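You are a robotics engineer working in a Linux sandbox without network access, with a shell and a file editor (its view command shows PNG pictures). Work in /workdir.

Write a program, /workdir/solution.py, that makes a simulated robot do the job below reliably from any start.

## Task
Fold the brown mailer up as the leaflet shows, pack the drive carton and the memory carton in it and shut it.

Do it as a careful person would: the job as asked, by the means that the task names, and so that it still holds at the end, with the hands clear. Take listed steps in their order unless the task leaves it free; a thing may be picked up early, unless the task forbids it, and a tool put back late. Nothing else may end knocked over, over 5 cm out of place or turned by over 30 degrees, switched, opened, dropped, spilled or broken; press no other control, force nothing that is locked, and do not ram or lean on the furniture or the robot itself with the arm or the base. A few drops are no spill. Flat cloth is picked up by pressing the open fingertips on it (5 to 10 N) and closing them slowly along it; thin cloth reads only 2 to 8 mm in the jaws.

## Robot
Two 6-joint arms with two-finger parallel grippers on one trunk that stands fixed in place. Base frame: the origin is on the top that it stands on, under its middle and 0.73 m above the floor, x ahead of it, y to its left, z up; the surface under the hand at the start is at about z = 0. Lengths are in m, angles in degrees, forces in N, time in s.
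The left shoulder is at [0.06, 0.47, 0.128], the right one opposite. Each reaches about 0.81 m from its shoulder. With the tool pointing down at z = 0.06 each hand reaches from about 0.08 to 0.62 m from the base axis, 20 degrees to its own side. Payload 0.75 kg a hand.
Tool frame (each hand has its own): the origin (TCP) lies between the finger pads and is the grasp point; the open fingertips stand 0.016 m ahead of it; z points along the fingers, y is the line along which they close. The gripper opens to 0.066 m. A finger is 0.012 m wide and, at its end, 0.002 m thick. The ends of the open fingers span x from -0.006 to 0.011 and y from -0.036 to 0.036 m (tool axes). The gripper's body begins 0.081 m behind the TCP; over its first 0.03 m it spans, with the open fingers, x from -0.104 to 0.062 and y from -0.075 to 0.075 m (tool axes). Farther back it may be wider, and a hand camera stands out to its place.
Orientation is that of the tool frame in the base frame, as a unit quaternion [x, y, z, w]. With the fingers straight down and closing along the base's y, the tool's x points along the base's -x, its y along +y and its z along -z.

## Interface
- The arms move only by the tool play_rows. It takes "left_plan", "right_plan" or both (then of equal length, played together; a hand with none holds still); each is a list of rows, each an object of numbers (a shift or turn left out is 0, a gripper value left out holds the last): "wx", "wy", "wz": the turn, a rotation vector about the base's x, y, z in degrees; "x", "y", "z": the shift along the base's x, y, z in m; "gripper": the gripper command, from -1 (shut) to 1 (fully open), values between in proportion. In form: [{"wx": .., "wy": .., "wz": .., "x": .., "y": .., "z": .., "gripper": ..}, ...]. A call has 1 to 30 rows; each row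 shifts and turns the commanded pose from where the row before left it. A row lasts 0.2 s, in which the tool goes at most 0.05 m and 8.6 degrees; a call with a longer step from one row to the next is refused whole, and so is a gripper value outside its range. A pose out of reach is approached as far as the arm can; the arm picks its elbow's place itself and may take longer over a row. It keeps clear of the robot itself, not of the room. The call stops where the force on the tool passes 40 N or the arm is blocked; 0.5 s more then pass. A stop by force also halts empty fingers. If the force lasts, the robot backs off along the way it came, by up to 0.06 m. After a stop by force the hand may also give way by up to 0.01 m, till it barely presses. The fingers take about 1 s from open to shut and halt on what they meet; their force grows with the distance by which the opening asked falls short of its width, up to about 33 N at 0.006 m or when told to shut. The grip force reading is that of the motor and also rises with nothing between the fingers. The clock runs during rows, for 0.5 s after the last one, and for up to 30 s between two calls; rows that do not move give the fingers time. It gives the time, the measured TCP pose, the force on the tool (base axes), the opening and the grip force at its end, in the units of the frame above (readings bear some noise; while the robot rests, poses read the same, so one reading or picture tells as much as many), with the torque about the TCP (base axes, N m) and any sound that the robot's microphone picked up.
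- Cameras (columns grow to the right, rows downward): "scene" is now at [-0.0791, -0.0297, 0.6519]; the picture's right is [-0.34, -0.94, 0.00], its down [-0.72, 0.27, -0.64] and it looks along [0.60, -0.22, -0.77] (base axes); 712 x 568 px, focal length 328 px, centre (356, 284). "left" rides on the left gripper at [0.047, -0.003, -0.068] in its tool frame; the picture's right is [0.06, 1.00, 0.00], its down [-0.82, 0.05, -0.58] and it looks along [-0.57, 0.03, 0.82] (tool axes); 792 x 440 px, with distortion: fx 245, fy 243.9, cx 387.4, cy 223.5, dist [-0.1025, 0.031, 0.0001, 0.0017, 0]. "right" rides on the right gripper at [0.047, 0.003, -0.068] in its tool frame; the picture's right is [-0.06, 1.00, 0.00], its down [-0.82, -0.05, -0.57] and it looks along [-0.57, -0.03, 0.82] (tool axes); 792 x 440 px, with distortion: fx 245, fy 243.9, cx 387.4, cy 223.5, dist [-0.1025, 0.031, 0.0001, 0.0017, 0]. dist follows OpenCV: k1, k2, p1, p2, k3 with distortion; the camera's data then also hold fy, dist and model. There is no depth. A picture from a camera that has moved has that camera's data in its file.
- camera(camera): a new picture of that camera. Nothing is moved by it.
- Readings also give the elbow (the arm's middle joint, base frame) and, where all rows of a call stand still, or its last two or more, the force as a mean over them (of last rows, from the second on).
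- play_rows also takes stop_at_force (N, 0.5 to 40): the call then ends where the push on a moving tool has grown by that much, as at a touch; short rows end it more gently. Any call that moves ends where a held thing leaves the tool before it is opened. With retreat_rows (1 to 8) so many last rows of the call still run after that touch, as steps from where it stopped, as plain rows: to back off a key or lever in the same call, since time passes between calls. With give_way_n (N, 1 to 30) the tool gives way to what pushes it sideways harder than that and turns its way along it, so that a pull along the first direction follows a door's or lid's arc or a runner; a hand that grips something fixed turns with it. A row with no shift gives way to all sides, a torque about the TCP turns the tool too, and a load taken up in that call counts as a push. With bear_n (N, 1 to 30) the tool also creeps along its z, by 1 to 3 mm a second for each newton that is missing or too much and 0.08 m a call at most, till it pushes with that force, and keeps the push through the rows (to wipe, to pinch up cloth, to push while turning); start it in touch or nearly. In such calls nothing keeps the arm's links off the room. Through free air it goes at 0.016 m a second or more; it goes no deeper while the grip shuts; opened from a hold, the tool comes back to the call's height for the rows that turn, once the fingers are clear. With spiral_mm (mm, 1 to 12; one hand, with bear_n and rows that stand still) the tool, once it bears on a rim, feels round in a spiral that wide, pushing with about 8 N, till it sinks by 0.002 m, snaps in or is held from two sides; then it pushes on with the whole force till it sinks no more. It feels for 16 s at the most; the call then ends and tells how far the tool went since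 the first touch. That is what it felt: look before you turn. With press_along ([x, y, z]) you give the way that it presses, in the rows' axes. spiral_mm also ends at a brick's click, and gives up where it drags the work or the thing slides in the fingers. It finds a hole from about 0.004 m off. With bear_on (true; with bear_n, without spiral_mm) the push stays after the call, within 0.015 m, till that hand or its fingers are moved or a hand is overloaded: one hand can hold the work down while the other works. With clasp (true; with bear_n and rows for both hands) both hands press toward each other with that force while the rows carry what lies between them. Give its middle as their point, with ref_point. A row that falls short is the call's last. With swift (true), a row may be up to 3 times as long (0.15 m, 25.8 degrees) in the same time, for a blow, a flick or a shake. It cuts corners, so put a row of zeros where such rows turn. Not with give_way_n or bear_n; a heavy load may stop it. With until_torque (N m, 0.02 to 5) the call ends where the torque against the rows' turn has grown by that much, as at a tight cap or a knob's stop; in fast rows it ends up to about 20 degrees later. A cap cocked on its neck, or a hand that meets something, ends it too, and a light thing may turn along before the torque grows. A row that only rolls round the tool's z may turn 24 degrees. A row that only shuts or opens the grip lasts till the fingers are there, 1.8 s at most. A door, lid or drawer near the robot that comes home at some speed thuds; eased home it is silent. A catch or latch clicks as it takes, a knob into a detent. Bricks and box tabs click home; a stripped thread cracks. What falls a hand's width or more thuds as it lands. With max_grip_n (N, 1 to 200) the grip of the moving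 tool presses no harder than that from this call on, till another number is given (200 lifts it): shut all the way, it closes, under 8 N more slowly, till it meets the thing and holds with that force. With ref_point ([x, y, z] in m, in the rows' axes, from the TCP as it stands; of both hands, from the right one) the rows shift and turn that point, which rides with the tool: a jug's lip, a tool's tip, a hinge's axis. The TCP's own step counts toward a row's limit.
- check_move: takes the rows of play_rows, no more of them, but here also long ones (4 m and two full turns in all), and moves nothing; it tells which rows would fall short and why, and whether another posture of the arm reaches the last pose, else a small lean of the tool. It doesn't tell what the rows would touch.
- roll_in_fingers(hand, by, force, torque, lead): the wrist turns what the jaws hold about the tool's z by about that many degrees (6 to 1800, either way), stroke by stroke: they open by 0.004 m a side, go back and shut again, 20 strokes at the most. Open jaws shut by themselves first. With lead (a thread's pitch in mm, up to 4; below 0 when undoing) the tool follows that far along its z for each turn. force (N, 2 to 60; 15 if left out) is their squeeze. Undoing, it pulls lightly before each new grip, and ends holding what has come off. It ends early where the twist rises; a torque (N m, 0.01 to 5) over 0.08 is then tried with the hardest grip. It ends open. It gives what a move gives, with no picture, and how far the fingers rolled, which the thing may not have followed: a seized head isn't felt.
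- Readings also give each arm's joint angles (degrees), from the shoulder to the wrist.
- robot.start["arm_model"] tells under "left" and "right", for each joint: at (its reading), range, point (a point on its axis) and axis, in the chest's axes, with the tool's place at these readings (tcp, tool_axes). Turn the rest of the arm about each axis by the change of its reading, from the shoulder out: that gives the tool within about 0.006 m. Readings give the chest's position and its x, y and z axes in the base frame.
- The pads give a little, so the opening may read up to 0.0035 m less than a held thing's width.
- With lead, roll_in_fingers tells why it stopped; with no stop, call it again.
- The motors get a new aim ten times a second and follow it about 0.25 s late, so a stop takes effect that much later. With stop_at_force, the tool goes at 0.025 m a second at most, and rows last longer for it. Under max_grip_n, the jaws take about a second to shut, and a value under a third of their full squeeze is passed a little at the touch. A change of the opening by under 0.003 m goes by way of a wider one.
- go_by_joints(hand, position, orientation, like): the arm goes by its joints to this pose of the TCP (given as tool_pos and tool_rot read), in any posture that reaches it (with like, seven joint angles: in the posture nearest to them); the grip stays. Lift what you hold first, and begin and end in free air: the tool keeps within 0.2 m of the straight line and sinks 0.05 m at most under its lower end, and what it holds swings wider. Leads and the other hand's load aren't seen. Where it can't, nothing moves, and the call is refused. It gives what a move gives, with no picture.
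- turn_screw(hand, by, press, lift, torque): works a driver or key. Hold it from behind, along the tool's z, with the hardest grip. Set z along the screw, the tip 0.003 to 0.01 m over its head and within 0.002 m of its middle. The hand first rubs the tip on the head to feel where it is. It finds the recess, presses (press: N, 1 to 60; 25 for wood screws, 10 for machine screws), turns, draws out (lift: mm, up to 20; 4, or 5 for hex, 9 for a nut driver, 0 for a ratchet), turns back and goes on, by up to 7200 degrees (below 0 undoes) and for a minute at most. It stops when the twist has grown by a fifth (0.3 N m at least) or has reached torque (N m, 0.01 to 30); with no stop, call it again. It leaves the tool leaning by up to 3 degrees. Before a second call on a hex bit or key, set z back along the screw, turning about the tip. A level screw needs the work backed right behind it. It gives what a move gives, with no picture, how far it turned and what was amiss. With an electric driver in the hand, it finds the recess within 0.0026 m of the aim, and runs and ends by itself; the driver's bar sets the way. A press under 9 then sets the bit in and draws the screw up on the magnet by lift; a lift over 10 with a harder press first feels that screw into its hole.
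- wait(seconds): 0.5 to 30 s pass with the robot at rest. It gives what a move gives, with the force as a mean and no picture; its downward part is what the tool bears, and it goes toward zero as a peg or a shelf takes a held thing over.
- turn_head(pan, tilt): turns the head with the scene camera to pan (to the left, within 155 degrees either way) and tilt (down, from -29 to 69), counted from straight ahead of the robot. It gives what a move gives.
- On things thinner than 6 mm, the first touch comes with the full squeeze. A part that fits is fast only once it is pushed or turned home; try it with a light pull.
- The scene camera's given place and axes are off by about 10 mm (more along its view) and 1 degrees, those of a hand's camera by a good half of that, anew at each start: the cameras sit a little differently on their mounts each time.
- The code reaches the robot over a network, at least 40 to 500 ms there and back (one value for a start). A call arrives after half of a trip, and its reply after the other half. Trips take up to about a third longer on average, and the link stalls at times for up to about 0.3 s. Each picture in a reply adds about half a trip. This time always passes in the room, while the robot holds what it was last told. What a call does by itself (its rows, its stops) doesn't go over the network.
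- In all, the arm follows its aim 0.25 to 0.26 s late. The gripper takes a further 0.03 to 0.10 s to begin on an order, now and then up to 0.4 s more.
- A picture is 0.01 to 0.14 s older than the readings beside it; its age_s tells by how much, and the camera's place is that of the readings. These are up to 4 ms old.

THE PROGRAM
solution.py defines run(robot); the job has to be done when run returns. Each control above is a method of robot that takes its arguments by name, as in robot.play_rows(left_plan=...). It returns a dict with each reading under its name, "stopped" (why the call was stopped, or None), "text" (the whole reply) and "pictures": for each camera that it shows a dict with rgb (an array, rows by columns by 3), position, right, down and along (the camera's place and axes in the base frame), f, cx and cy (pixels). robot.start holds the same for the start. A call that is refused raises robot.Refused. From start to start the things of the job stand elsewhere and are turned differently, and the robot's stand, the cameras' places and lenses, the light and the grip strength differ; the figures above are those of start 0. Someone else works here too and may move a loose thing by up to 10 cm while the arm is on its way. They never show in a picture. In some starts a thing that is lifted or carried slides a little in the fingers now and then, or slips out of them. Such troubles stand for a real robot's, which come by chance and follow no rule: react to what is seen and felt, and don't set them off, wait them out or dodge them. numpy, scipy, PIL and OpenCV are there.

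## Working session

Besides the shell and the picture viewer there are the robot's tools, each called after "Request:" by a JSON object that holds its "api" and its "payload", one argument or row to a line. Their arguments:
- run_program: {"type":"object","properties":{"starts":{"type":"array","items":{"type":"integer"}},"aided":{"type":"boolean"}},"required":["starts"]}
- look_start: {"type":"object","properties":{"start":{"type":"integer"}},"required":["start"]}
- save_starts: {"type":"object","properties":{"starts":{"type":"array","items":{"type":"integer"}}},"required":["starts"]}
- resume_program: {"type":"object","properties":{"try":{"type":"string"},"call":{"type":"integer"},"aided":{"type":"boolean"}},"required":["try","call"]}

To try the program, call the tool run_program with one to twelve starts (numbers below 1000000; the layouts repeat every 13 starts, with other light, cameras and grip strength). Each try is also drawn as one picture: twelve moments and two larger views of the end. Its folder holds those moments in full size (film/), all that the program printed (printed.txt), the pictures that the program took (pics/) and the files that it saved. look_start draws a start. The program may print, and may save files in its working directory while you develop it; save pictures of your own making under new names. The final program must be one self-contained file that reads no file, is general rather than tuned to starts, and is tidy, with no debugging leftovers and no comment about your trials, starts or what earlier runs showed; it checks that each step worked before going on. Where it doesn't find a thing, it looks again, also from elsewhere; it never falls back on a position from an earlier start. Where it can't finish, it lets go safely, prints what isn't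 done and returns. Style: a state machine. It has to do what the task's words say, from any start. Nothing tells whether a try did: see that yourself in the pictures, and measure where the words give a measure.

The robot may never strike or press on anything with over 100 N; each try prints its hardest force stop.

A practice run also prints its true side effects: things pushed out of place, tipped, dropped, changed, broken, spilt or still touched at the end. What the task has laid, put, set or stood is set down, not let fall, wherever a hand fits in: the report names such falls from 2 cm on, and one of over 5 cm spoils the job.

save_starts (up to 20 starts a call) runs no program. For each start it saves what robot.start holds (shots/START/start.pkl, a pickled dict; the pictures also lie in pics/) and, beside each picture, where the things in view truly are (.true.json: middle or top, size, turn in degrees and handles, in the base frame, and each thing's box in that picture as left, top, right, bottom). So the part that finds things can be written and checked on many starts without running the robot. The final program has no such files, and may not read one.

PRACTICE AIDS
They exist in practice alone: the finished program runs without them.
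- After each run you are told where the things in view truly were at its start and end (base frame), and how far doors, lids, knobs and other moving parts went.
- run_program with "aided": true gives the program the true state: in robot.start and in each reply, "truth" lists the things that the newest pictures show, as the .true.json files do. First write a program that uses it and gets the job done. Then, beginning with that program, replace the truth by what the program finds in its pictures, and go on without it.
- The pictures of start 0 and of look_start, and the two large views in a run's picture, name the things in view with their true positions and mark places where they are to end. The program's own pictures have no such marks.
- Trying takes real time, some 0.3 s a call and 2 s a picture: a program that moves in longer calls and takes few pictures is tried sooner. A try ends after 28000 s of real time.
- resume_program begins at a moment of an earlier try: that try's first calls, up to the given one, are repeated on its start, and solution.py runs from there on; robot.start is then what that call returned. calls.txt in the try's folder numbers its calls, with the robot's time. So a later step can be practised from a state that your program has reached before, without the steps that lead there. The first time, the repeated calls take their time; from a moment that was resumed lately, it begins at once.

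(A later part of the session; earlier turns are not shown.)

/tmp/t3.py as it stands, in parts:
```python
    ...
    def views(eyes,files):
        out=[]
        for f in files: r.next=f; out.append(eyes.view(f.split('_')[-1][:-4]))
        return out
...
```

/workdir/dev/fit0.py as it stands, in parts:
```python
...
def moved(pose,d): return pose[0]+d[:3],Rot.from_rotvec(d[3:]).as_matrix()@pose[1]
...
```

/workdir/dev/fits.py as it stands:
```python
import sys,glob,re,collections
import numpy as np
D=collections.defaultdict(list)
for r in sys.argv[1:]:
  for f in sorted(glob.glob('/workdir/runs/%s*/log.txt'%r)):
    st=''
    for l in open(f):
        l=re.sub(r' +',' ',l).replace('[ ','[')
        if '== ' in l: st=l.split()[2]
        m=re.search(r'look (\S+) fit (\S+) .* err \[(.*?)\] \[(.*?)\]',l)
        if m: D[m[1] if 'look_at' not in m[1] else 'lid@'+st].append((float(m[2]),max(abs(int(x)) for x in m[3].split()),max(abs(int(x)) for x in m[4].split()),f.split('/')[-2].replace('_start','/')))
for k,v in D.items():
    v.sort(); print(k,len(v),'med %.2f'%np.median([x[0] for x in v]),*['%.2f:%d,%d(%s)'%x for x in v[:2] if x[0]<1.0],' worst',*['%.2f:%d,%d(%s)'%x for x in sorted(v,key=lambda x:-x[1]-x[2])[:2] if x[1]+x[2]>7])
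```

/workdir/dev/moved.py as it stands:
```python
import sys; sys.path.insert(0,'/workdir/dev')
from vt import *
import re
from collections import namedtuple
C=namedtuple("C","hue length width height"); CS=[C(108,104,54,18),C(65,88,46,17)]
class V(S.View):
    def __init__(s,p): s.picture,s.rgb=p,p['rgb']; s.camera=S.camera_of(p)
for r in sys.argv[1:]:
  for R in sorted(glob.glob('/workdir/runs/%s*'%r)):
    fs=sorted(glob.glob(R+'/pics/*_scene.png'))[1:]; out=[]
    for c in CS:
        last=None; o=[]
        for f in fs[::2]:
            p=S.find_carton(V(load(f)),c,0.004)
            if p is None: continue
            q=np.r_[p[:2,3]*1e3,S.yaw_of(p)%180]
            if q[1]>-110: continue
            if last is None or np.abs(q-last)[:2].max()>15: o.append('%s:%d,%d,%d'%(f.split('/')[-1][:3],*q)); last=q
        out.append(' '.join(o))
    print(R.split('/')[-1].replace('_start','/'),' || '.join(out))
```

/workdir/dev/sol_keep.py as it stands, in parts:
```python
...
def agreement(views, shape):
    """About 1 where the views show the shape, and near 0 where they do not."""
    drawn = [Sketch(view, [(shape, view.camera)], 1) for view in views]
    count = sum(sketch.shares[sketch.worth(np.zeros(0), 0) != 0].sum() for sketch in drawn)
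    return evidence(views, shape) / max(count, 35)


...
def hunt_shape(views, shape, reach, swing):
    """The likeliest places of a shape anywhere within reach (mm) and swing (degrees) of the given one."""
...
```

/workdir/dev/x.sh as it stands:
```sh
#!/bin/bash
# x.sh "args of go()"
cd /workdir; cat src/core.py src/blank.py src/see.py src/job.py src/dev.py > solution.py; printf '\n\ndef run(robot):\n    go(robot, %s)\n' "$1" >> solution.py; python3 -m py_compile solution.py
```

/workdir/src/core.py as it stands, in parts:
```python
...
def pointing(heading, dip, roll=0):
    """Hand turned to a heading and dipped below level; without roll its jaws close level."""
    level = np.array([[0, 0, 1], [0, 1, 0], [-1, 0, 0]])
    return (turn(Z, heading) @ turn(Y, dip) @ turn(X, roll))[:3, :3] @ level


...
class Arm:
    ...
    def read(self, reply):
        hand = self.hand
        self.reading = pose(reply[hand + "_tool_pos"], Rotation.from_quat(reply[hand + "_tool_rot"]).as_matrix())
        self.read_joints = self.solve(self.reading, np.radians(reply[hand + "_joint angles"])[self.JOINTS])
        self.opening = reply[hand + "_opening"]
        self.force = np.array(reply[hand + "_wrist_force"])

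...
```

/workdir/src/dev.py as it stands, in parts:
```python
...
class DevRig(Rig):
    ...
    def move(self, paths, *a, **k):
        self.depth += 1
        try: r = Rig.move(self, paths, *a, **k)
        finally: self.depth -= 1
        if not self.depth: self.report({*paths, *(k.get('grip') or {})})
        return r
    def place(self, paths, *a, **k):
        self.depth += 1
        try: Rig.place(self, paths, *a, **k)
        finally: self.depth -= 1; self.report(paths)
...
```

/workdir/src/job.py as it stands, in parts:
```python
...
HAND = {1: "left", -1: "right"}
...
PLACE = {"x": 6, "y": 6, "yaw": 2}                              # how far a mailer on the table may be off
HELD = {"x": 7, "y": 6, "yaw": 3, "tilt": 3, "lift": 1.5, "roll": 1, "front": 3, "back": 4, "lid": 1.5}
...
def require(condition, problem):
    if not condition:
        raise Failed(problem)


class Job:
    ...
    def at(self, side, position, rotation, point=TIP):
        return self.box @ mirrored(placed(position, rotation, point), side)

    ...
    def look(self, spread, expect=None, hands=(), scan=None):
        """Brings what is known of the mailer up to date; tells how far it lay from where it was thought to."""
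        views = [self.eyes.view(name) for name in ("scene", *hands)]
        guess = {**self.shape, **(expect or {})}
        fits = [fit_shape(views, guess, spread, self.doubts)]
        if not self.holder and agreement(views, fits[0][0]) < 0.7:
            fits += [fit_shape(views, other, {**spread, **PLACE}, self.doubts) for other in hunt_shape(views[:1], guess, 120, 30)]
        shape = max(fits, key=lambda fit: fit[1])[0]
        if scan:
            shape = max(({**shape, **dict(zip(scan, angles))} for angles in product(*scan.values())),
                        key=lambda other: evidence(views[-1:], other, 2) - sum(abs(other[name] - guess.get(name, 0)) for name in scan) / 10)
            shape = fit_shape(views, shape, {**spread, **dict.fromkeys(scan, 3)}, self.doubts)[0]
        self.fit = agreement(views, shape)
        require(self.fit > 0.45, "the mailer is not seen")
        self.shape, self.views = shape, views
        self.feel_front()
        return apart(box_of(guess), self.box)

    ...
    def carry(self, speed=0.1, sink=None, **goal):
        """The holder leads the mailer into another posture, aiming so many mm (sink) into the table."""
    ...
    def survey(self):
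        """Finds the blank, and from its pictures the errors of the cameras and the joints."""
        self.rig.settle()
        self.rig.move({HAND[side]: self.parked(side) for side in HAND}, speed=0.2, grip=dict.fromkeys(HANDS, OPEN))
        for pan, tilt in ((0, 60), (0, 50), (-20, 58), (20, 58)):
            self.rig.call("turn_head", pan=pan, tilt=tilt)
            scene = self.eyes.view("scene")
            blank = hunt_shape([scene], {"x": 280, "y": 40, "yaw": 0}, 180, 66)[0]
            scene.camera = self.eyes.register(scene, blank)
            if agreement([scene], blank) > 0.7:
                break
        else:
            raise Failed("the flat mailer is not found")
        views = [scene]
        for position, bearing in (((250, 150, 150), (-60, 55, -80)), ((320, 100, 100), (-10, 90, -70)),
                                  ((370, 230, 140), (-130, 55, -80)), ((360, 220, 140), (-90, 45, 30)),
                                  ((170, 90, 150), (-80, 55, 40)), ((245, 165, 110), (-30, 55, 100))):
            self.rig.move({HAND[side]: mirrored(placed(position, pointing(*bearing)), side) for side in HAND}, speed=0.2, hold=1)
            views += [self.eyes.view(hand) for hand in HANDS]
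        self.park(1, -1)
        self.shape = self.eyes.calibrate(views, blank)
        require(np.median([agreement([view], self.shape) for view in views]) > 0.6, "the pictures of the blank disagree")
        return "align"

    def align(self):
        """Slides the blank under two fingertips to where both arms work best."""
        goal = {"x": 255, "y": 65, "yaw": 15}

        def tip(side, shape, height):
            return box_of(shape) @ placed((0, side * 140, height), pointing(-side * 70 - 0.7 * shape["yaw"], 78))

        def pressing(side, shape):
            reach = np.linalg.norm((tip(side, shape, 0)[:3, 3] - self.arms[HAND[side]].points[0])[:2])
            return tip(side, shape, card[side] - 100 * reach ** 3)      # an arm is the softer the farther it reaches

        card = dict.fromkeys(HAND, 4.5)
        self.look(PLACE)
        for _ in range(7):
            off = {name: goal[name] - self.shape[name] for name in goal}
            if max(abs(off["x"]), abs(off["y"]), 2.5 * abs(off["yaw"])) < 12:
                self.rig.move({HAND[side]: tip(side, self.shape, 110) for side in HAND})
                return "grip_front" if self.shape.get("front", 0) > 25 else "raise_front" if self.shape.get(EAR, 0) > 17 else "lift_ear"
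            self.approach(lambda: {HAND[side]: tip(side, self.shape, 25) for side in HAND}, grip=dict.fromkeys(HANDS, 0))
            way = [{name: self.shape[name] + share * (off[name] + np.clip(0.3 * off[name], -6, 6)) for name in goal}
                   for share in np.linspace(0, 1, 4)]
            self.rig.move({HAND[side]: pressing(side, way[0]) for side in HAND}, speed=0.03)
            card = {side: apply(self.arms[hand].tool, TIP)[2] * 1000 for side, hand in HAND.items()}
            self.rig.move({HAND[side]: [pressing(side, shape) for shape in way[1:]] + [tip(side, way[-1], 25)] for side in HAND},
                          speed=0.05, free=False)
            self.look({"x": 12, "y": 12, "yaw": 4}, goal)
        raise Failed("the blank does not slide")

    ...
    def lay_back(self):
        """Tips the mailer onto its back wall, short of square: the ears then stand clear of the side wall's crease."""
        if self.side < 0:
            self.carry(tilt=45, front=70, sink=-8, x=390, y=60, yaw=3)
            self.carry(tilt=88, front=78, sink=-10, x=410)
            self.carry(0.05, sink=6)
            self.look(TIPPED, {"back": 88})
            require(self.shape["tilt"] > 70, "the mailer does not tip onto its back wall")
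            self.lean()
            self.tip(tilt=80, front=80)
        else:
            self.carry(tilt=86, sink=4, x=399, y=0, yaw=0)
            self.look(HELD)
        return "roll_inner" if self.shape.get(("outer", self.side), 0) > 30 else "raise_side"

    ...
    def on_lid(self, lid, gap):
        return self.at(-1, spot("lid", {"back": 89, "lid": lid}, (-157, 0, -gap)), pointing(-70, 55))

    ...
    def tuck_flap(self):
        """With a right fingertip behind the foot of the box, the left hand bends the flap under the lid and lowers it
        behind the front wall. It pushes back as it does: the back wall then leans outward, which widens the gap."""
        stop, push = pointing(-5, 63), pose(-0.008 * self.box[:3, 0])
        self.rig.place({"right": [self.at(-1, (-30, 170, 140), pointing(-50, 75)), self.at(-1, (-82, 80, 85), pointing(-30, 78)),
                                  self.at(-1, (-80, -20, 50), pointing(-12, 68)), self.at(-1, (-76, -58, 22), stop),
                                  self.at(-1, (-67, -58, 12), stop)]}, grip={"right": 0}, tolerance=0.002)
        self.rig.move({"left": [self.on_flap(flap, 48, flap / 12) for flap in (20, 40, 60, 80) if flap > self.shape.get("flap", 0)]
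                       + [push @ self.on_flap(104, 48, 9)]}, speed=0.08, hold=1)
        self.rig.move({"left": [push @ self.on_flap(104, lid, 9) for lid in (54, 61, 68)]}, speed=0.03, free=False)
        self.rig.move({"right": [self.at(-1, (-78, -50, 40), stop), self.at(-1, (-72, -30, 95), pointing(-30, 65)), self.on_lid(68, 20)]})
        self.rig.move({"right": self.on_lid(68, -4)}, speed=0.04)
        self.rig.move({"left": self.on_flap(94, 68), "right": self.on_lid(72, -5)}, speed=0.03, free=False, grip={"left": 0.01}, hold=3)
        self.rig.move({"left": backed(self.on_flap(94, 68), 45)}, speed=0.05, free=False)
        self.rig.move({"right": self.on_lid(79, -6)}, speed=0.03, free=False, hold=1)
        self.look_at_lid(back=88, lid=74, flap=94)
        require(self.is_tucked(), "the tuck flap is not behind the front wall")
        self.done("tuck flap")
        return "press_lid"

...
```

```bash
cd /workdir; cp src/job.py dev/job_098.py; python3 - <<'E'
p='src/job.py'; s=open(p).read()
def rep(a,b):
    global s
    assert s.count(a)==1,(s.count(a),a); s=s.replace(a,b)
rep('''agreement(views, fits[0][0]) < 0.7:''','''agreement(views, fits[0][0]) < 0.85:''')
rep('''hunt_shape(views[:1], guess, 120, 30)''','''hunt_shape(views[:1], guess, 120, 75)''')
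rep('''require(self.fit > 0.45,''','''require(self.fit > 0.6,''')
rep('''"the pictures of the blank disagree")
''','''"the pictures of the blank disagree")
        require(self.look(PLACE) < 10, "the blank has been moved")
''')
rep('''        card = dict.fromkeys(HAND, 4.5)
        self.look(PLACE)
''','''        card = dict.fromkeys(HAND, 4.5)
''')
rep('''            self.carry(tilt=86, sink=4, x=399, y=0, yaw=0)
            self.look(HELD)
''','''            self.carry(0.05, sink=-12)
            self.carry(tilt=86, x=399, y=0, yaw=0)
            self.carry(0.05, sink=4)
            self.look({**HELD, "x": 10, "tilt": 7})
            require(self.shape["tilt"] > 70, "the mailer does not tip onto its back wall")
''')
rep('''        self.rig.move({"right": [self.at(-1, (-78, -50, 40), stop), self.at(-1, (-72, -30, 95), pointing(-30, 65)), self.on_lid(68, 20)]})
''','''        self.rig.place({"right": [self.at(-1, (-88, -48, 30), pointing(-8, 68)), self.at(-1, (-88, -25, 95), pointing(-25, 70)),
                                  self.on_lid(68, 28)]}, tolerance=0.004)
''')
open(p,'w').write(s)
E
dev/x.sh ""; GAP=.015 python3 dev/dry.py 2>&1 | tail -30 | cut -c1-220
```

```text
11 WARN survey+19 left elbow 501 right elbow 501
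37 WARN grip_front+8 l.cam/l.fe
38 WARN grip_front+9 l.cam/l.fe
39 WARN grip_front+11 l.cam/l.fe
42 WARN raise_back+7 right body low 10
76 WARN seat_tabs+6 gap 3 L.d405/R.wrist row 7/11
77 WARN seat_tabs+8 gap 8 L.d405/R.wrist row 0/8
82 WARN hand_over+7 left elbow 523
85 WARN push_ear+14 l.cam/l.w l.rail/l.w
108 WARN seat_tabs+6 gap 10 L.rail/R.rail row 7/10
112 WARN leave_wall+5 left elbow 502
140 WARN stow+11 r.cam/Lid
141 WARN stow+12 r.cam/Lid
142 WARN stow+14 r.cam/Lid
145 WARN fetch+11 right elbow 526
146 WARN fetch+11 right elbow 522
147 WARN fetch+21 right elbow 504
150 WARN fetch+27 right elbow 524
151 WARN stow+5 right elbow 516
160 WARN fold_wings+6 left elbow 502 right elbow 502
163 WARN fold_wings+12 gap 8 L.d405/R.d405 row 5/24
164 WARN fold_wings+14 gap 14 L.rail/R.rail row 5/15
177 WARN tuck_flap+4 right post
178 WARN tuck_flap+4 right post
181 WARN tuck_flap+10 right post
182 WARN tuck_flap+12 r.rail/Flap r.rail/Lid
183 WARN tuck_flap+13 r.rail/Flap
185 WARN tuck_flap+15 r.rail/Flap
PRINT The mailer is folded, packed and shut.
```

```bash
cd /workdir; grep -n "post" dev/dry.py | cut -c1-260; grep -E "tuck_flap" dev/dry*/log.txt /tmp/dry*/log.txt 2>/dev/null | sed -E 's/  */ /g' | cut -c1-200 | head -14
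```

```text
51:                    if dp<.025: extra.add('%s post'%h)
/tmp/dry/log.txt:176 == tuck_flap clock 0
/tmp/dry/log.txt:177 WARN tuck_flap+4 right post
/tmp/dry/log.txt:178 WARN tuck_flap+4 right post
/tmp/dry/log.txt:178 mv tuck_flap+4 R[-67 58 12] e[0 0 0] F[0 0 0] o0.0 [ 85 56 42 -27 88 102]
/tmp/dry/log.txt:179 mv tuck_flap+7 L[ 34 73 109] e[0 0 0] F[ 0 0 16] o0.0 [ 38 14 119 87 52 32]
/tmp/dry/log.txt:180 mv tuck_flap+9 L[43 73 71] e[0 0 0] F[ 0 0 16] o0.0 [ 36 24 110 79 60 53]
/tmp/dry/log.txt:181 WARN tuck_flap+10 right post
/tmp/dry/log.txt:181 mv tuck_flap+10 R[-39 0 105] e[0 0 0] F[0 0 0] o0.0 [ 80 13 101 -28 38 48]
/tmp/dry/log.txt:182 WARN tuck_flap+12 r.rail/Flap r.rail/Lid
/tmp/dry/log.txt:182 mv tuck_flap+12 R[-27 0 76] e[0 0 0] F[0 0 0] o0.0 [ 78 16 104 -30 33 50]
/tmp/dry/log.txt:183 WARN tuck_flap+13 r.rail/Flap
/tmp/dry/log.txt:183 mv tuck_flap+13 L[58 73 73] e[0 0 0] F[ 0 0 16] o10.0/0 [ 37 22 114 89 53 29] R[-26 0 73] e[0 0 0] F[0 0 0] o0.0 [ 78 16 104 -30 32 50]
/tmp/dry/log.txt:184 mv tuck_flap+14 L[ 51 113 93] e[0 0 0] F[ 0 0 16] o10.0/0 [ 31 17 118 84 57 31]
/tmp/dry/log.txt:185 WARN tuck_flap+15 r.rail/Flap
```

```bash
cd /workdir; sed -n 25,62p dev/dry.py | cut -c1-260
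```

```text
    def __init__(s): s.start=pickle.load(open('/workdir/shots/8/start.pkl','rb')); s.rig=None
    def __getattr__(s,n): return lambda **a: dict(text='',stopped=None,pictures={a.get('camera'):None})
def call(self,name,**a):
    self.n+=1
    if name=='play_rows':
        rows={h:a.get(h+'_plan') for h in S.HANDS}; n=max(len(r or []) for r in rows.values()); pitch={}; extra=set(); Fr=S.frames_of(self.job.shape); tree=cKDTree(np.einsum('nij,nj->ni',Fr[GP,:3,:3],GX)+Fr[GP,:3,3]); gap=1; low={}; elb={}
        for h in S.HANDS:
            arm=self.arms[h]
            if not hasattr(arm,'sim'): arm.sim=arm.reading.copy()
        for i in range(n):
            C={}
            for h in S.HANDS:
                arm=self.arms[h]
                if rows[h]:
                    r=rows[h][i]; g=lambda *k: np.array([r.get(x,0.) for x in k])
                    arm.sim=S.pose(arm.sim[:3,3]+g('x','y','z'),S.spin(np.radians(g('wx','wy','wz')))@arm.sim[:3,:3])
                    if 'gripper' in r: arm.opening=(r['gripper']+1)/2*.066
                    arm.read_joints=arm.solve(arm.sim,arm.read_joints); arm.reading=arm.chain(arm.read_joints)[0]
                    pitch[h]=min(pitch.get(h,999),abs(np.degrees(arm.read_joints[4])))
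                q=arm.read_joints; ey=abs(S.apply(S.turn(arm.axes[0],np.degrees(q[0]-arm.zero[0]),arm.points[0])@S.turn(arm.axes[1],np.degrees(q[1]-arm.zero[1]),arm.points[1]),arm.points[2])[1])*1e3
                if rows[h]: elb[h]=max(elb.get(h,0),ey)
                C[h]=S.apply(arm.tool,cloud(arm.opening)); low[h]=min(low.get(h,1),C[h][250:,2].min())
            if self.job.holder: self.arms[self.job.holder].force=np.array([0,0,1.2*self.job.sink])
            for h in S.HANDS:
                if rows[h]:
                    dp=(np.hypot(C[h][:,0],C[h][:,1])-.03).min()
                    if dp<.025: extra.add('%s post'%h)
                    if self.job.state in ('fold_ears','raise_side','roll_inner','press_tabs','fetch','stow','fold_wings','turn_box','grip_flap','tuck_flap','press_lid','grip_front') and h!=self.job.holder or S.where().startswith('park'):
                        d,j=tree.query(C[h][250:]); k=d.argmin()
                        if d[k]<.007: extra.add('%s.%s/%s'%(h[0],PN[2+k//125],S.short(list(S.PANELS)[GP[j[k]]])))
            d,j=cKDTree(C['left']).query(C['right']); k=d.argmin()
            if d[k]<gap: gap=d[k]; who='L.%s/R.%s row %d/%d'%(PN[j[k]//125],PN[k//125],i,n)
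        w=sorted(extra)
        for h in pitch:
            arm=self.arms[h]; q=np.degrees(arm.read_joints); m=np.minimum(q-np.degrees(arm.range[:,0]),np.degrees(arm.range[:,1])-q)
            if elb[h]>497: w.append('%s elbow %.0f'%(h,elb[h]))
            if pitch[h]<14: w.append('%s pitch %.0f'%(h,pitch[h]))
            if m.min()<5 or q[2]>165: w.append('%s limit %s'%(h,q.round()))
```

```bash
cd /workdir; sed -i "s/if dp<.025: extra.add('%s post'%h)/if dp<.025: extra.add('%s post %.0f'%(h,dp*1e3))/" dev/dry.py; GAP=.015 python3 dev/dry.py 2>&1 | grep post | cut -c1-260
```

```text
177 WARN tuck_flap+4 right post 17 right post 18 right post 23
178 WARN tuck_flap+4 right post 13 right post 16 right post 17 right post 18 right post 23
181 WARN tuck_flap+10 right post 11 right post 12 right post 16 right post 19 right post 21 right post 22 right post 23 right post 24 right post 7
```

```bash
cd /workdir; for o in "(-86, -46, 30), pointing(-10, 72)), self.at(-1, (-86, -20, 95), pointing(-28, 76))" "(-85, -44, 32), pointing(-12, 72)), self.at(-1, (-85, -10, 95), pointing(-30, 78))"; do python3 - "$o" <<'E'
import re,sys
p='/workdir/src/job.py'; s=open(p).read()
s=re.sub(r'(self.rig.place\(\{"right": \[self.at\(-1, )\(-8\d, -4\d, 3\d\).*\n',lambda m:m[1]+sys.argv[1]+',\n',s); open(p,'w').write(s)
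E
dev/x.sh ""; GAP=.03 python3 dev/dry.py 2>&1 | grep "tuck_flap+\(4\|10\)" | cut -c1-260; done; grep -n -A2 'pointing(-12, 72)' src/job.py
```

```text
177 WARN tuck_flap+4 right post 17 right post 18 right post 23
178 WARN tuck_flap+4 right post 13 right post 16 right post 17 right post 18 right post 23
181 WARN tuck_flap+10 right post 21 right post 24 right post 25
177 WARN tuck_flap+4 right post 17 right post 18 right post 23
178 WARN tuck_flap+4 right post 13 right post 16 right post 17 right post 18 right post 23
712:        self.rig.place({"right": [self.at(-1, (-85, -44, 32), pointing(-12, 72)), self.at(-1, (-85, -10, 95), pointing(-30, 78)),
713-                                  self.on_lid(68, 28)]}, tolerance=0.004)
714-        self.rig.move({"right": self.on_lid(68, -4)}, speed=0.04)
```

Request:
{"api": "run_program", "payload": {
  "starts": [53,55,57,58,59,60,61,62,63,64],
  "aided": true
}}

```text
start 53: the program ran to its end; ended at 611 s after 313 calls; force stops 0; side effects: none; picture: runs/099_start53/film.png
truly, at the start (base frame, m): brown mailer middle [0.221, 0.018, 0.002], turned 58.0 degrees; drive carton middle [0.23, -0.295, 0.013], turned -134.0 degrees; brown mailer inside top [0.218, 0.021, 0.003], turned 58.0 degrees; memory carton middle [0.302, -0.365, 0.013], turned -134.0 degrees; brown mailer front wall middle [0.298, -0.03, 0.002], turned to 0.0 degrees (shut 90.0, open 0.0); brown mailer right front ear middle [0.361, 0.074, 0.002], turned to -0.0 degrees (shut 90.0, open 0.0); brown mailer right outer wall middle [0.29, 0.128, 0.002], turned to -0.0 degrees (shut 90.0, open 0.0); brown mailer left front ear middle [0.232, -0.132, 0.002], turned to -0.0 degrees (shut 90.0, open 0.0); brown mailer left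 outer wall middle [0.152, -0.092, 0.002], turned to -0.0 degrees (shut 90.0, open 0.0); brown mailer back wall middle [0.144, 0.067, 0.002], turned to -0.0 degrees (shut 90.0, open 0.0); order tray middle [0.266, -0.33, 0.006], turned -134.0 degrees; brown mailer right wall top middle [0.309, 0.158, 0.002], turned to 0.0 degrees (shut 90.0, open 0.0); brown mailer right back ear middle [0.21, 0.168, 0.002], turned to 0.0 degrees (shut 90.0, open 0.0); brown mailer left wall top middle [0.133, -0.121, 0.002], turned to 0.0 degrees (shut 90.0, open 0.0); brown mailer right inner wall middle [0.327, 0.187, 0.002], turned to 0.0 degrees (shut 90.0, open 0.0); brown mailer left back ear middle [0.081, -0.037, 0.002], turned to 0.0 degrees (shut 90.0, open 0.0)
truly, at the end (base frame, m): brown mailer middle [0.245, 0.003, 0.002], turned 73.0 degrees; order tray middle [0.268, -0.332, 0.006], turned -135.0 degrees; brown mailer right wall top middle [0.272, 0.094, 0.065], turned to 81.4 degrees (shut 90.0, open 0.0); brown mailer right outer wall middle [0.273, 0.097, 0.033], turned to 89.6 degrees (shut 90.0, open 0.0); brown mailer right inner wall middle [0.271, 0.091, 0.035], turned to 97.9 degrees (shut 90.0, open 0.0); brown mailer left wall top middle [0.217, -0.088, 0.065], turned to 84.8 degrees (shut 90.0, open 0.0); brown mailer right front ear middle [0.307, 0.084, 0.034], turned to 89.5 degrees (shut 90.0, open 0.0); brown mailer left front ear middle [0.252, -0.098, 0.034], turned to 89.8 degrees (shut 90.0, open 0.0); brown mailer left outer wall middle [0.216, -0.091, 0.033], turned to 89.6 degrees (shut 90.0, open 0.0); brown mailer left inner wall middle [0.218, -0.085, 0.034], turned to 94.5 degrees (shut 90.0, open 0.0); brown mailer left lid wing middle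 [0.216, -0.08, 0.039], turned to 89.0 degrees (shut 90.0, open 0.0); brown mailer lid middle [0.241, 0.004, 0.062], turned to 94.2 degrees (shut 90.0, open 0.0); brown mailer front wall middle [0.305, -0.015, 0.033], turned to 83.6 degrees (shut 90.0, open 0.0); brown mailer back wall middle [0.187, 0.02, 0.033], turned to 88.1 degrees (shut 90.0, open 0.0); brown mailer tuck flap middle [0.297, -0.013, 0.032], turned to 84.9 degrees (shut 90.0, open 0.0)
truly, parts that move: brown mailer front wall turns from 90 (shut) to 0 (open) degrees: 0 at the start, 0 to 89.5 on the way, 83.6 at the end; brown mailer right front ear turns from 90 (shut) to 0 (open) degrees: -0 at the start, -0 to 152.5 on the way, 89.5 at the end; brown mailer right outer wall turns from 90 (shut) to 0 (open) degrees: -0 at the start, -7.4 to 90.4 on the way, 89.6 at the end; brown mailer left front ear turns from 90 (shut) to 0 (open) degrees: -0 at the start, -1.4 to 164.3 on the way, 89.8 at the end; brown mailer left outer wall turns from 90 (shut) to 0 (open) degrees: -0 at the start, -0.2 to 90.4 on the way, 89.6 at the end; brown mailer back wall turns from 90 (shut) to 0 (open) degrees: -0 at the start, -0.1 to 127.7 on the way, 88.1 at the end; brown mailer right wall top turns from 90 (shut) to 0 (open) degrees: 0 at the start, 0 to 89.6 on the way, 81.4 at the end; brown mailer right back ear turns from 90 (shut) to 0 (open) degrees: 0 at the start, 0 to 160 on the way, 89.5 at the end
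The mailer is folded, packed and shut.

start 55: the program ran to its end; ended at 860 s after 372 calls; force stops 0; side effects: none; picture: runs/099_start55/film.png
truly, at the start (base frame, m): brown mailer middle [0.349, 0.031, 0.002], turned 109.0 degrees; drive carton middle [0.272, -0.437, 0.013], turned 27.0 degrees; brown mailer inside top [0.345, 0.029, 0.003], turned 109.0 degrees; memory carton middle [0.228, -0.347, 0.013], turned 27.0 degrees; order tray middle [0.25, -0.392, 0.006], turned 27.0 degrees; brown mailer left inner wall middle [0.412, -0.158, 0.002], turned to 0.0 degrees (shut 90.0, open 0.0); brown mailer left wall top middle [0.402, -0.126, 0.002], turned to 0.0 degrees (shut 90.0, open 0.0); brown mailer left back ear middle [0.303, -0.113, 0.002], turned to 0.0 degrees (shut 90.0, open 0.0); brown mailer left lid wing middle [0.213, -0.131, 0.002], turned to 0.0 degrees (shut 90.0, open 0.0); brown mailer left outer wall middle [0.39, -0.092, 0.002], turned to -0.0 degrees (shut 90.0, open 0.0); brown mailer right inner wall middle [0.285, 0.219, 0.002], turned to 0.0 degrees (shut 90.0, open 0.0); brown mailer right front ear middle [0.395, 0.174, 0.002], turned to -0.0 degrees (shut 90.0, open 0.0); brown mailer right wall top middle [0.296, 0.187, 0.002], turned to 0.0 degrees (shut 90.0, open 0.0); brown mailer left front ear middle [0.472, -0.056, 0.002], turned to -0.0 degrees (shut 90.0, open 0.0); brown mailer right outer wall middle [0.307, 0.154, 0.002], turned to -0.0 degrees (shut 90.0, open 0.0); brown mailer back wall middle [0.263, 0.002, 0.002], turned to -0.0 degrees (shut 90.0, open 0.0)
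truly, at the end (base frame, m): brown mailer middle [0.254, 0.009, 0.002], turned 76.0 degrees; brown mailer right wall top middle [0.276, 0.102, 0.065], turned to 79.6 degrees (shut 90.0, open 0.0); order tray middle [0.25, -0.392, 0.006], turned 27.0 degrees; brown mailer right outer wall middle [0.277, 0.105, 0.033], turned to 89.6 degrees (shut 90.0, open 0.0); brown mailer right inner wall middle [0.276, 0.098, 0.035], turned to 99.7 degrees (shut 90.0, open 0.0); brown mailer left wall top middle [0.232, -0.083, 0.065], turned to 81.8 degrees (shut 90.0, open 0.0); brown mailer right front ear middle [0.312, 0.093, 0.035], turned to 89.5 degrees (shut 90.0, open 0.0); brown mailer left front ear middle [0.267, -0.091, 0.035], turned to 89.7 degrees (shut 90.0, open 0.0); brown mailer left outer wall middle [0.231, -0.086, 0.033], turned to 89.6 degrees (shut 90.0, open 0.0); brown mailer left inner wall middle [0.233, -0.079, 0.035], turned to 97.5 degrees (shut 90.0, open 0.0); brown mailer lid middle [0.248, 0.011, 0.062], turned to 96.4 degrees (shut 90.0, open 0.0); brown mailer back wall middle [0.195, 0.024, 0.033], turned to 85.8 degrees (shut 90.0, open 0.0); brown mailer front wall middle [0.315, -0.005, 0.033], turned to 83.4 degrees (shut 90.0, open 0.0); brown mailer tuck flap middle [0.306, -0.003, 0.032], turned to 82.4 degrees (shut 90.0, open 0.0)
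truly, parts that move: brown mailer left inner wall turns from 90 (shut) to 0 (open) degrees: 0 at the start, 0 to 109.7 on the way, 97.5 at the end; brown mailer left wall top turns from 90 (shut) to 0 (open) degrees: 0 at the start, 0 to 98.9 on the way, 81.8 at the end; brown mailer left back ear turns from 90 (shut) to 0 (open) degrees: 0 at the start, 0 to 150.6 on the way, 89.5 at the end; brown mailer left lid wing turns from 90 (shut) to 0 (open) degrees: 0 at the start, -1.8 to 96 on the way, 89 at the end; brown mailer left outer wall turns from 90 (shut) to 0 (open) degrees: -0 at the start, -1.4 to 90.4 on the way, 89.6 at the end; brown mailer right inner wall turns from 90 (shut) to 0 (open) degrees: 0 at the start, 0 to 110 on the way, 99.7 at the end; brown mailer right front ear turns from 90 (shut) to 0 (open) degrees: -0 at the start, -0 to 162 on the way, 89.5 at the end; brown mailer right wall top turns from 90 (shut) to 0 (open) degrees: 0 at the start, 0 to 89 on the way, 79.6 at the end
stow: the drive carton does not lie in the box
stow: the drive carton does not lie in the box
The mailer is folded, packed and shut.

start 57: the program ran to its end; ended at 614 s after 309 calls; force stops 0; side effects: none; picture: runs/099_start57/film.png
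truly, at the start (base frame, m): brown mailer middle [0.293, 0.042, 0.002], turned 109.0 degrees; drive carton middle [0.312, -0.38, 0.013], turned 166.0 degrees; brown mailer inside top [0.289, 0.041, 0.003], turned 109.0 degrees; memory carton middle [0.288, -0.477, 0.013], turned 166.0 degrees; order tray middle [0.3, -0.429, 0.006], turned 166.0 degrees; brown mailer left inner wall middle [0.356, -0.146, 0.002], turned to 0.0 degrees (shut 90.0, open 0.0); brown mailer left wall top middle [0.345, -0.114, 0.002], turned to 0.0 degrees (shut 90.0, open 0.0); brown mailer right front ear middle [0.338, 0.186, 0.002], turned to -0.0 degrees (shut 90.0, open 0.0); brown mailer right inner wall middle [0.229, 0.231, 0.002], turned to 0.0 degrees (shut 90.0, open 0.0); brown mailer left back ear middle [0.247, -0.101, 0.002], turned to 0.0 degrees (shut 90.0, open 0.0); brown mailer left outer wall middle [0.334, -0.081, 0.002], turned to -0.0 degrees (shut 90.0, open 0.0); brown mailer right wall top middle [0.24, 0.199, 0.002], turned to 0.0 degrees (shut 90.0, open 0.0); brown mailer left lid wing middle [0.157, -0.12, 0.002], turned to 0.0 degrees (shut 90.0, open 0.0); brown mailer right outer wall middle [0.251, 0.166, 0.002], turned to -0.0 degrees (shut 90.0, open 0.0); brown mailer left front ear middle [0.416, -0.044, 0.002], turned to -0.0 degrees (shut 90.0, open 0.0)
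truly, at the end (base frame, m): brown mailer middle [0.237, 0.006, 0.002], turned 75.0 degrees; brown mailer right wall top middle [0.262, 0.098, 0.065], turned to 79.9 degrees (shut 90.0, open 0.0); brown mailer right outer wall middle [0.263, 0.102, 0.033], turned to 89.6 degrees (shut 90.0, open 0.0); brown mailer right inner wall middle [0.261, 0.095, 0.035], turned to 99.3 degrees (shut 90.0, open 0.0); brown mailer left wall top middle [0.212, -0.085, 0.065], turned to 82.2 degrees (shut 90.0, open 0.0); order tray middle [0.3, -0.429, 0.006], turned 166.0 degrees; brown mailer right front ear middle [0.297, 0.089, 0.035], turned to 89.7 degrees (shut 90.0, open 0.0); brown mailer left front ear middle [0.247, -0.095, 0.035], turned to 89.8 degrees (shut 90.0, open 0.0); brown mailer left outer wall middle [0.211, -0.089, 0.033], turned to 89.6 degrees (shut 90.0, open 0.0); brown mailer left inner wall middle [0.213, -0.082, 0.034], turned to 97.1 degrees (shut 90.0, open 0.0); brown mailer left lid wing middle [0.21, -0.077, 0.039], turned to 89.0 degrees (shut 90.0, open 0.0); brown mailer lid middle [0.233, 0.007, 0.062], turned to 94.2 degrees (shut 90.0, open 0.0); brown mailer back wall middle [0.179, 0.022, 0.033], turned to 88.1 degrees (shut 90.0, open 0.0); brown mailer front wall middle [0.297, -0.01, 0.033], turned to 83.4 degrees (shut 90.0, open 0.0); brown mailer tuck flap middle [0.29, -0.008, 0.032], turned to 84.9 degrees (shut 90.0, open 0.0)
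truly, parts that move: brown mailer left inner wall turns from 90 (shut) to 0 (open) degrees: 0 at the start, 0 to 109.6 on the way, 97.1 at the end; brown mailer left wall top turns from 90 (shut) to 0 (open) degrees: 0 at the start, 0 to 98.6 on the way, 82.2 at the end; brown mailer right front ear turns from 90 (shut) to 0 (open) degrees: -0 at the start, -0 to 164.1 on the way, 89.7 at the end; brown mailer right inner wall turns from 90 (shut) to 0 (open) degrees: 0 at the start, 0 to 110.2 on the way, 99.3 at the end; brown mailer left back ear turns from 90 (shut) to 0 (open) degrees: 0 at the start, 0 to 149.7 on the way, 89.5 at the end; brown mailer left outer wall turns from 90 (shut) to 0 (open) degrees: -0 at the start, -1.9 to 90.4 on the way, 89.6 at the end; brown mailer right wall top turns from 90 (shut) to 0 (open) degrees: 0 at the start, 0 to 88.2 on the way, 79.9 at the end; brown mailer left lid wing turns from 90 (shut) to 0 (open) degrees: 0 at the start, 0 to 94.3 on the way, 89 at the end
The mailer is folded, packed and shut.

start 58: the program ran to its end; ended at 1095 s after 554 calls; force stops 22, the hardest at 43 N; side effects: none; picture: runs/099_start58/film.png
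truly, at the start (base frame, m): brown mailer middle [0.252, 0.035, 0.002], turned 128.0 degrees; drive carton middle [0.238, -0.41, 0.013], turned 0.0 degrees; brown mailer inside top [0.249, 0.033, 0.003], turned 128.0 degrees; memory carton middle [0.238, -0.31, 0.013], turned 0.0 degrees; brown mailer left outer wall middle [0.333, -0.067, 0.002], turned to -0.0 degrees (shut 90.0, open 0.0); brown mailer front wall middle [0.323, 0.091, 0.002], turned to 0.0 degrees (shut 90.0, open 0.0); brown mailer back wall middle [0.181, -0.021, 0.002], turned to -0.0 degrees (shut 90.0, open 0.0); brown mailer left front ear middle [0.398, -0.004, 0.002], turned to -0.0 degrees (shut 90.0, open 0.0); brown mailer left wall top middle [0.355, -0.094, 0.002], turned to 0.0 degrees (shut 90.0, open 0.0); brown mailer left back ear middle [0.258, -0.115, 0.002], turned to 0.0 degrees (shut 90.0, open 0.0); order tray middle [0.238, -0.36, 0.006], turned 0.0 degrees; brown mailer left inner wall middle [0.376, -0.121, 0.002], turned to 0.0 degrees (shut 90.0, open 0.0); brown mailer right outer wall middle [0.172, 0.137, 0.002], turned to -0.0 degrees (shut 90.0, open 0.0); brown mailer lid middle [0.112, -0.077, 0.002], turned to -0.0 degrees (shut 90.0, open 0.0); brown mailer left lid wing middle [0.18, -0.163, 0.002], turned to 0.0 degrees (shut 90.0, open 0.0); brown mailer right front ear middle [0.247, 0.185, 0.002], turned to -0.0 degrees (shut 90.0, open 0.0)
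truly, at the end (base frame, m): brown mailer middle [0.25, 0.002, 0.002], turned 94.0 degrees; drive carton middle [0.243, 0.028, 0.012], turned 4.0 degrees; brown mailer inside top [0.246, 0.002, 0.003], turned 94.0 degrees; memory carton middle [0.241, -0.033, 0.012], turned 2.0 degrees; brown mailer left lid wing middle [0.193, -0.113, 0.122], turned to 1.2 degrees (shut 90.0, open 0.0); order tray middle [0.238, -0.36, 0.006], turned 0.0 degrees; brown mailer right lid wing middle [0.202, 0.087, 0.122], turned to 87.8 degrees (shut 90.0, open 0.0); brown mailer right wall top middle [0.244, 0.097, 0.065], turned to 79.9 degrees (shut 90.0, open 0.0); brown mailer left wall top middle [0.257, -0.093, 0.065], turned to 79.6 degrees (shut 90.0, open 0.0); brown mailer right front ear middle [0.28, 0.099, 0.035], turned to 89.5 degrees (shut 90.0, open 0.0); brown mailer right outer wall middle [0.244, 0.1, 0.033], turned to 89.6 degrees (shut 90.0, open 0.0); brown mailer left outer wall middle [0.257, -0.096, 0.033], turned to 89.6 degrees (shut 90.0, open 0.0); brown mailer right inner wall middle [0.244, 0.093, 0.035], turned to 99.4 degrees (shut 90.0, open 0.0); brown mailer left inner wall middle [0.257, -0.089, 0.035], turned to 99.6 degrees (shut 90.0, open 0.0); brown mailer left back ear middle [0.221, -0.095, 0.035], turned to 89.5 degrees (shut 90.0, open 0.0); brown mailer right back ear middle [0.208, 0.094, 0.035], turned to 89.5 degrees (shut 90.0, open 0.0)
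truly, parts that move: brown mailer left outer wall turns from 90 (shut) to 0 (open) degrees: -0 at the start, -2.1 to 90.5 on the way, 89.6 at the end; brown mailer front wall turns from 90 (shut) to 0 (open) degrees: 0 at the start, 0 to 89.2 on the way, 83.4 at the end; brown mailer back wall turns from 90 (shut) to 0 (open) degrees: -0 at the start, -0 to 125.3 on the way, 83.4 at the end; brown mailer left front ear turns from 90 (shut) to 0 (open) degrees: -0 at the start, -0 to 166.1 on the way, 89.5 at the end; brown mailer left wall top turns from 90 (shut) to 0 (open) degrees: 0 at the start, 0 to 99 on the way, 79.6 at the end; brown mailer left back ear turns from 90 (shut) to 0 (open) degrees: 0 at the start, 0 to 146.2 on the way, 89.5 at the end; brown mailer left inner wall turns from 90 (shut) to 0 (open) degrees: 0 at the start, -0.1 to 111.6 on the way, 99.6 at the end; brown mailer right outer wall turns from 90 (shut) to 0 (open) degrees: -0 at the start, -8.3 to 91.7 on the way, 89.6 at the end
roll_inner: a hand does not get where it should: stopped in row 9 (left hand): the force on the tool passed its limit at 40 N
roll_inner: a hand does not get where it should: stopped in row 8 (left hand): the force on the tool passed its limit at 40 N
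roll_inner: a hand does not get where it should: stopped in row 9 (left hand): the force on the tool passed its limit at 40 N
roll_inner: a hand does not get where it should: stopped in row 9 (left hand): the force on the tool passed its limit at 40 N
press_tabs: the tabs of the left wall do not click
press_tabs: the tabs of the left wall do not click
stow: the drive carton does not lie in the box
fold_wings: the lid's wings are not gripped
fold_wings: the lid's wings are not gripped
fold_wings: the lid's wings are not gripped
fold_wings: the lid's wings are not gripped
fold_wings: the lid's wings are not gripped
Not done: lid wings, tuck flap, lid

start 59: the program ran to its end; ended at 552 s after 303 calls; force stops 0; side effects: none; picture: runs/099_start59/film.png
truly, at the start (base frame, m): brown mailer middle [0.337, 0.013, 0.002], turned 102.0 degrees; drive carton middle [0.237, -0.361, 0.013], turned -138.0 degrees; brown mailer inside top [0.333, 0.012, 0.003], turned 102.0 degrees; memory carton middle [0.305, -0.435, 0.013], turned -138.0 degrees; brown mailer back wall middle [0.248, -0.005, 0.002], turned to -0.0 degrees (shut 90.0, open 0.0); brown mailer right back ear middle [0.225, 0.114, 0.002], turned to 0.0 degrees (shut 90.0, open 0.0); brown mailer right outer wall middle [0.311, 0.14, 0.002], turned to -0.0 degrees (shut 90.0, open 0.0); brown mailer front wall middle [0.425, 0.031, 0.002], turned to 0.0 degrees (shut 90.0, open 0.0); brown mailer left back ear middle [0.274, -0.124, 0.002], turned to 0.0 degrees (shut 90.0, open 0.0); brown mailer lid middle [0.161, -0.023, 0.002], turned to -0.0 degrees (shut 90.0, open 0.0); brown mailer left outer wall middle [0.363, -0.114, 0.002], turned to -0.0 degrees (shut 90.0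, open 0.0); brown mailer right wall top middle [0.304, 0.174, 0.002], turned to 0.0 degrees (shut 90.0, open 0.0); brown mailer right lid wing middle [0.138, 0.085, 0.002], turned to 0.0 degrees (shut 90.0, open 0.0); brown mailer right front ear middle [0.4, 0.15, 0.002], turned to -0.0 degrees (shut 90.0, open 0.0); brown mailer left wall top middle [0.37, -0.149, 0.002], turned to 0.0 degrees (shut 90.0, open 0.0); brown mailer left lid wing middle [0.182, -0.131, 0.002], turned to 0.0 degrees (shut 90.0, open 0.0)
truly, at the end (base frame, m): brown mailer middle [0.249, -0.009, 0.002], turned 91.0 degrees; drive carton middle [0.244, 0.02, 0.012], turned 179.0 degrees; brown mailer inside top [0.245, -0.009, 0.003], turned 91.0 degrees; memory carton middle [0.305, -0.435, 0.013], turned -138.0 degrees; brown mailer left lid wing middle [0.191, -0.121, 0.123], turned to 1.3 degrees (shut 90.0, open 0.0); brown mailer right lid wing middle [0.187, 0.1, 0.123], turned to 0.3 degrees (shut 90.0, open 0.0); order tray middle [0.271, -0.398, 0.006], turned -138.0 degrees; brown mailer left wall top middle [0.251, -0.105, 0.065], turned to 81.7 degrees (shut 90.0, open 0.0); brown mailer right wall top middle [0.248, 0.086, 0.065], turned to 80.5 degrees (shut 90.0, open 0.0); brown mailer left front ear middle [0.287, -0.104, 0.034], turned to 89.5 degrees (shut 90.0, open 0.0); brown mailer left outer wall middle [0.251, -0.108, 0.033], turned to 89.6 degrees (shut 90.0, open 0.0); brown mailer left inner wall middle [0.251, -0.101, 0.035], turned to 97.5 degrees (shut 90.0, open 0.0); brown mailer right front ear middle [0.284, 0.086, 0.034], turned to 89.5 degrees (shut 90.0, open 0.0); brown mailer right outer wall middle [0.248, 0.089, 0.033], turned to 89.6 degrees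 (shut 90.0, open 0.0); brown mailer left back ear middle [0.218, -0.105, 0.032], turned to 89.5 degrees (shut 90.0, open 0.0); brown mailer right inner wall middle [0.248, 0.082, 0.035], turned to 98.8 degrees (shut 90.0, open 0.0)
truly, parts that move: brown mailer back wall turns from 90 (shut) to 0 (open) degrees: -0 at the start, -0 to 127 on the way, 90 at the end; brown mailer right back ear turns from 90 (shut) to 0 (open) degrees: 0 at the start, 0 to 153.3 on the way, 89.5 at the end; brown mailer right outer wall turns from 90 (shut) to 0 (open) degrees: -0 at the start, -5.2 to 90.4 on the way, 89.6 at the end; brown mailer front wall turns from 90 (shut) to 0 (open) degrees: 0 at the start, 0 to 90.1 on the way, 83.8 at the end; brown mailer left back ear turns from 90 (shut) to 0 (open) degrees: 0 at the start, 0 to 151.1 on the way, 89.5 at the end; brown mailer lid turns from 90 (shut) to 0 (open) degrees: -0 at the start, -2 to 9.6 on the way, -1.5 at the end; brown mailer left outer wall turns from 90 (shut) to 0 (open) degrees: -0 at the start, -2 to 90.4 on the way, 89.6 at the end; brown mailer right wall top turns from 90 (shut) to 0 (open) degrees: 0 at the start, 0 to 90.2 on the way, 80.5 at the end
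fetch: the memory carton has been moved
fetch: the memory carton has been moved
fetch: the memory carton has been moved
fetch: the memory carton has been moved
fetch: the memory carton has been moved
Not done: memory carton, lid wings, tuck flap, lid

start 60: the program ran to its end; ended at 636 s after 298 calls; force stops 0; side effects: none; picture: runs/099_start60/film.png
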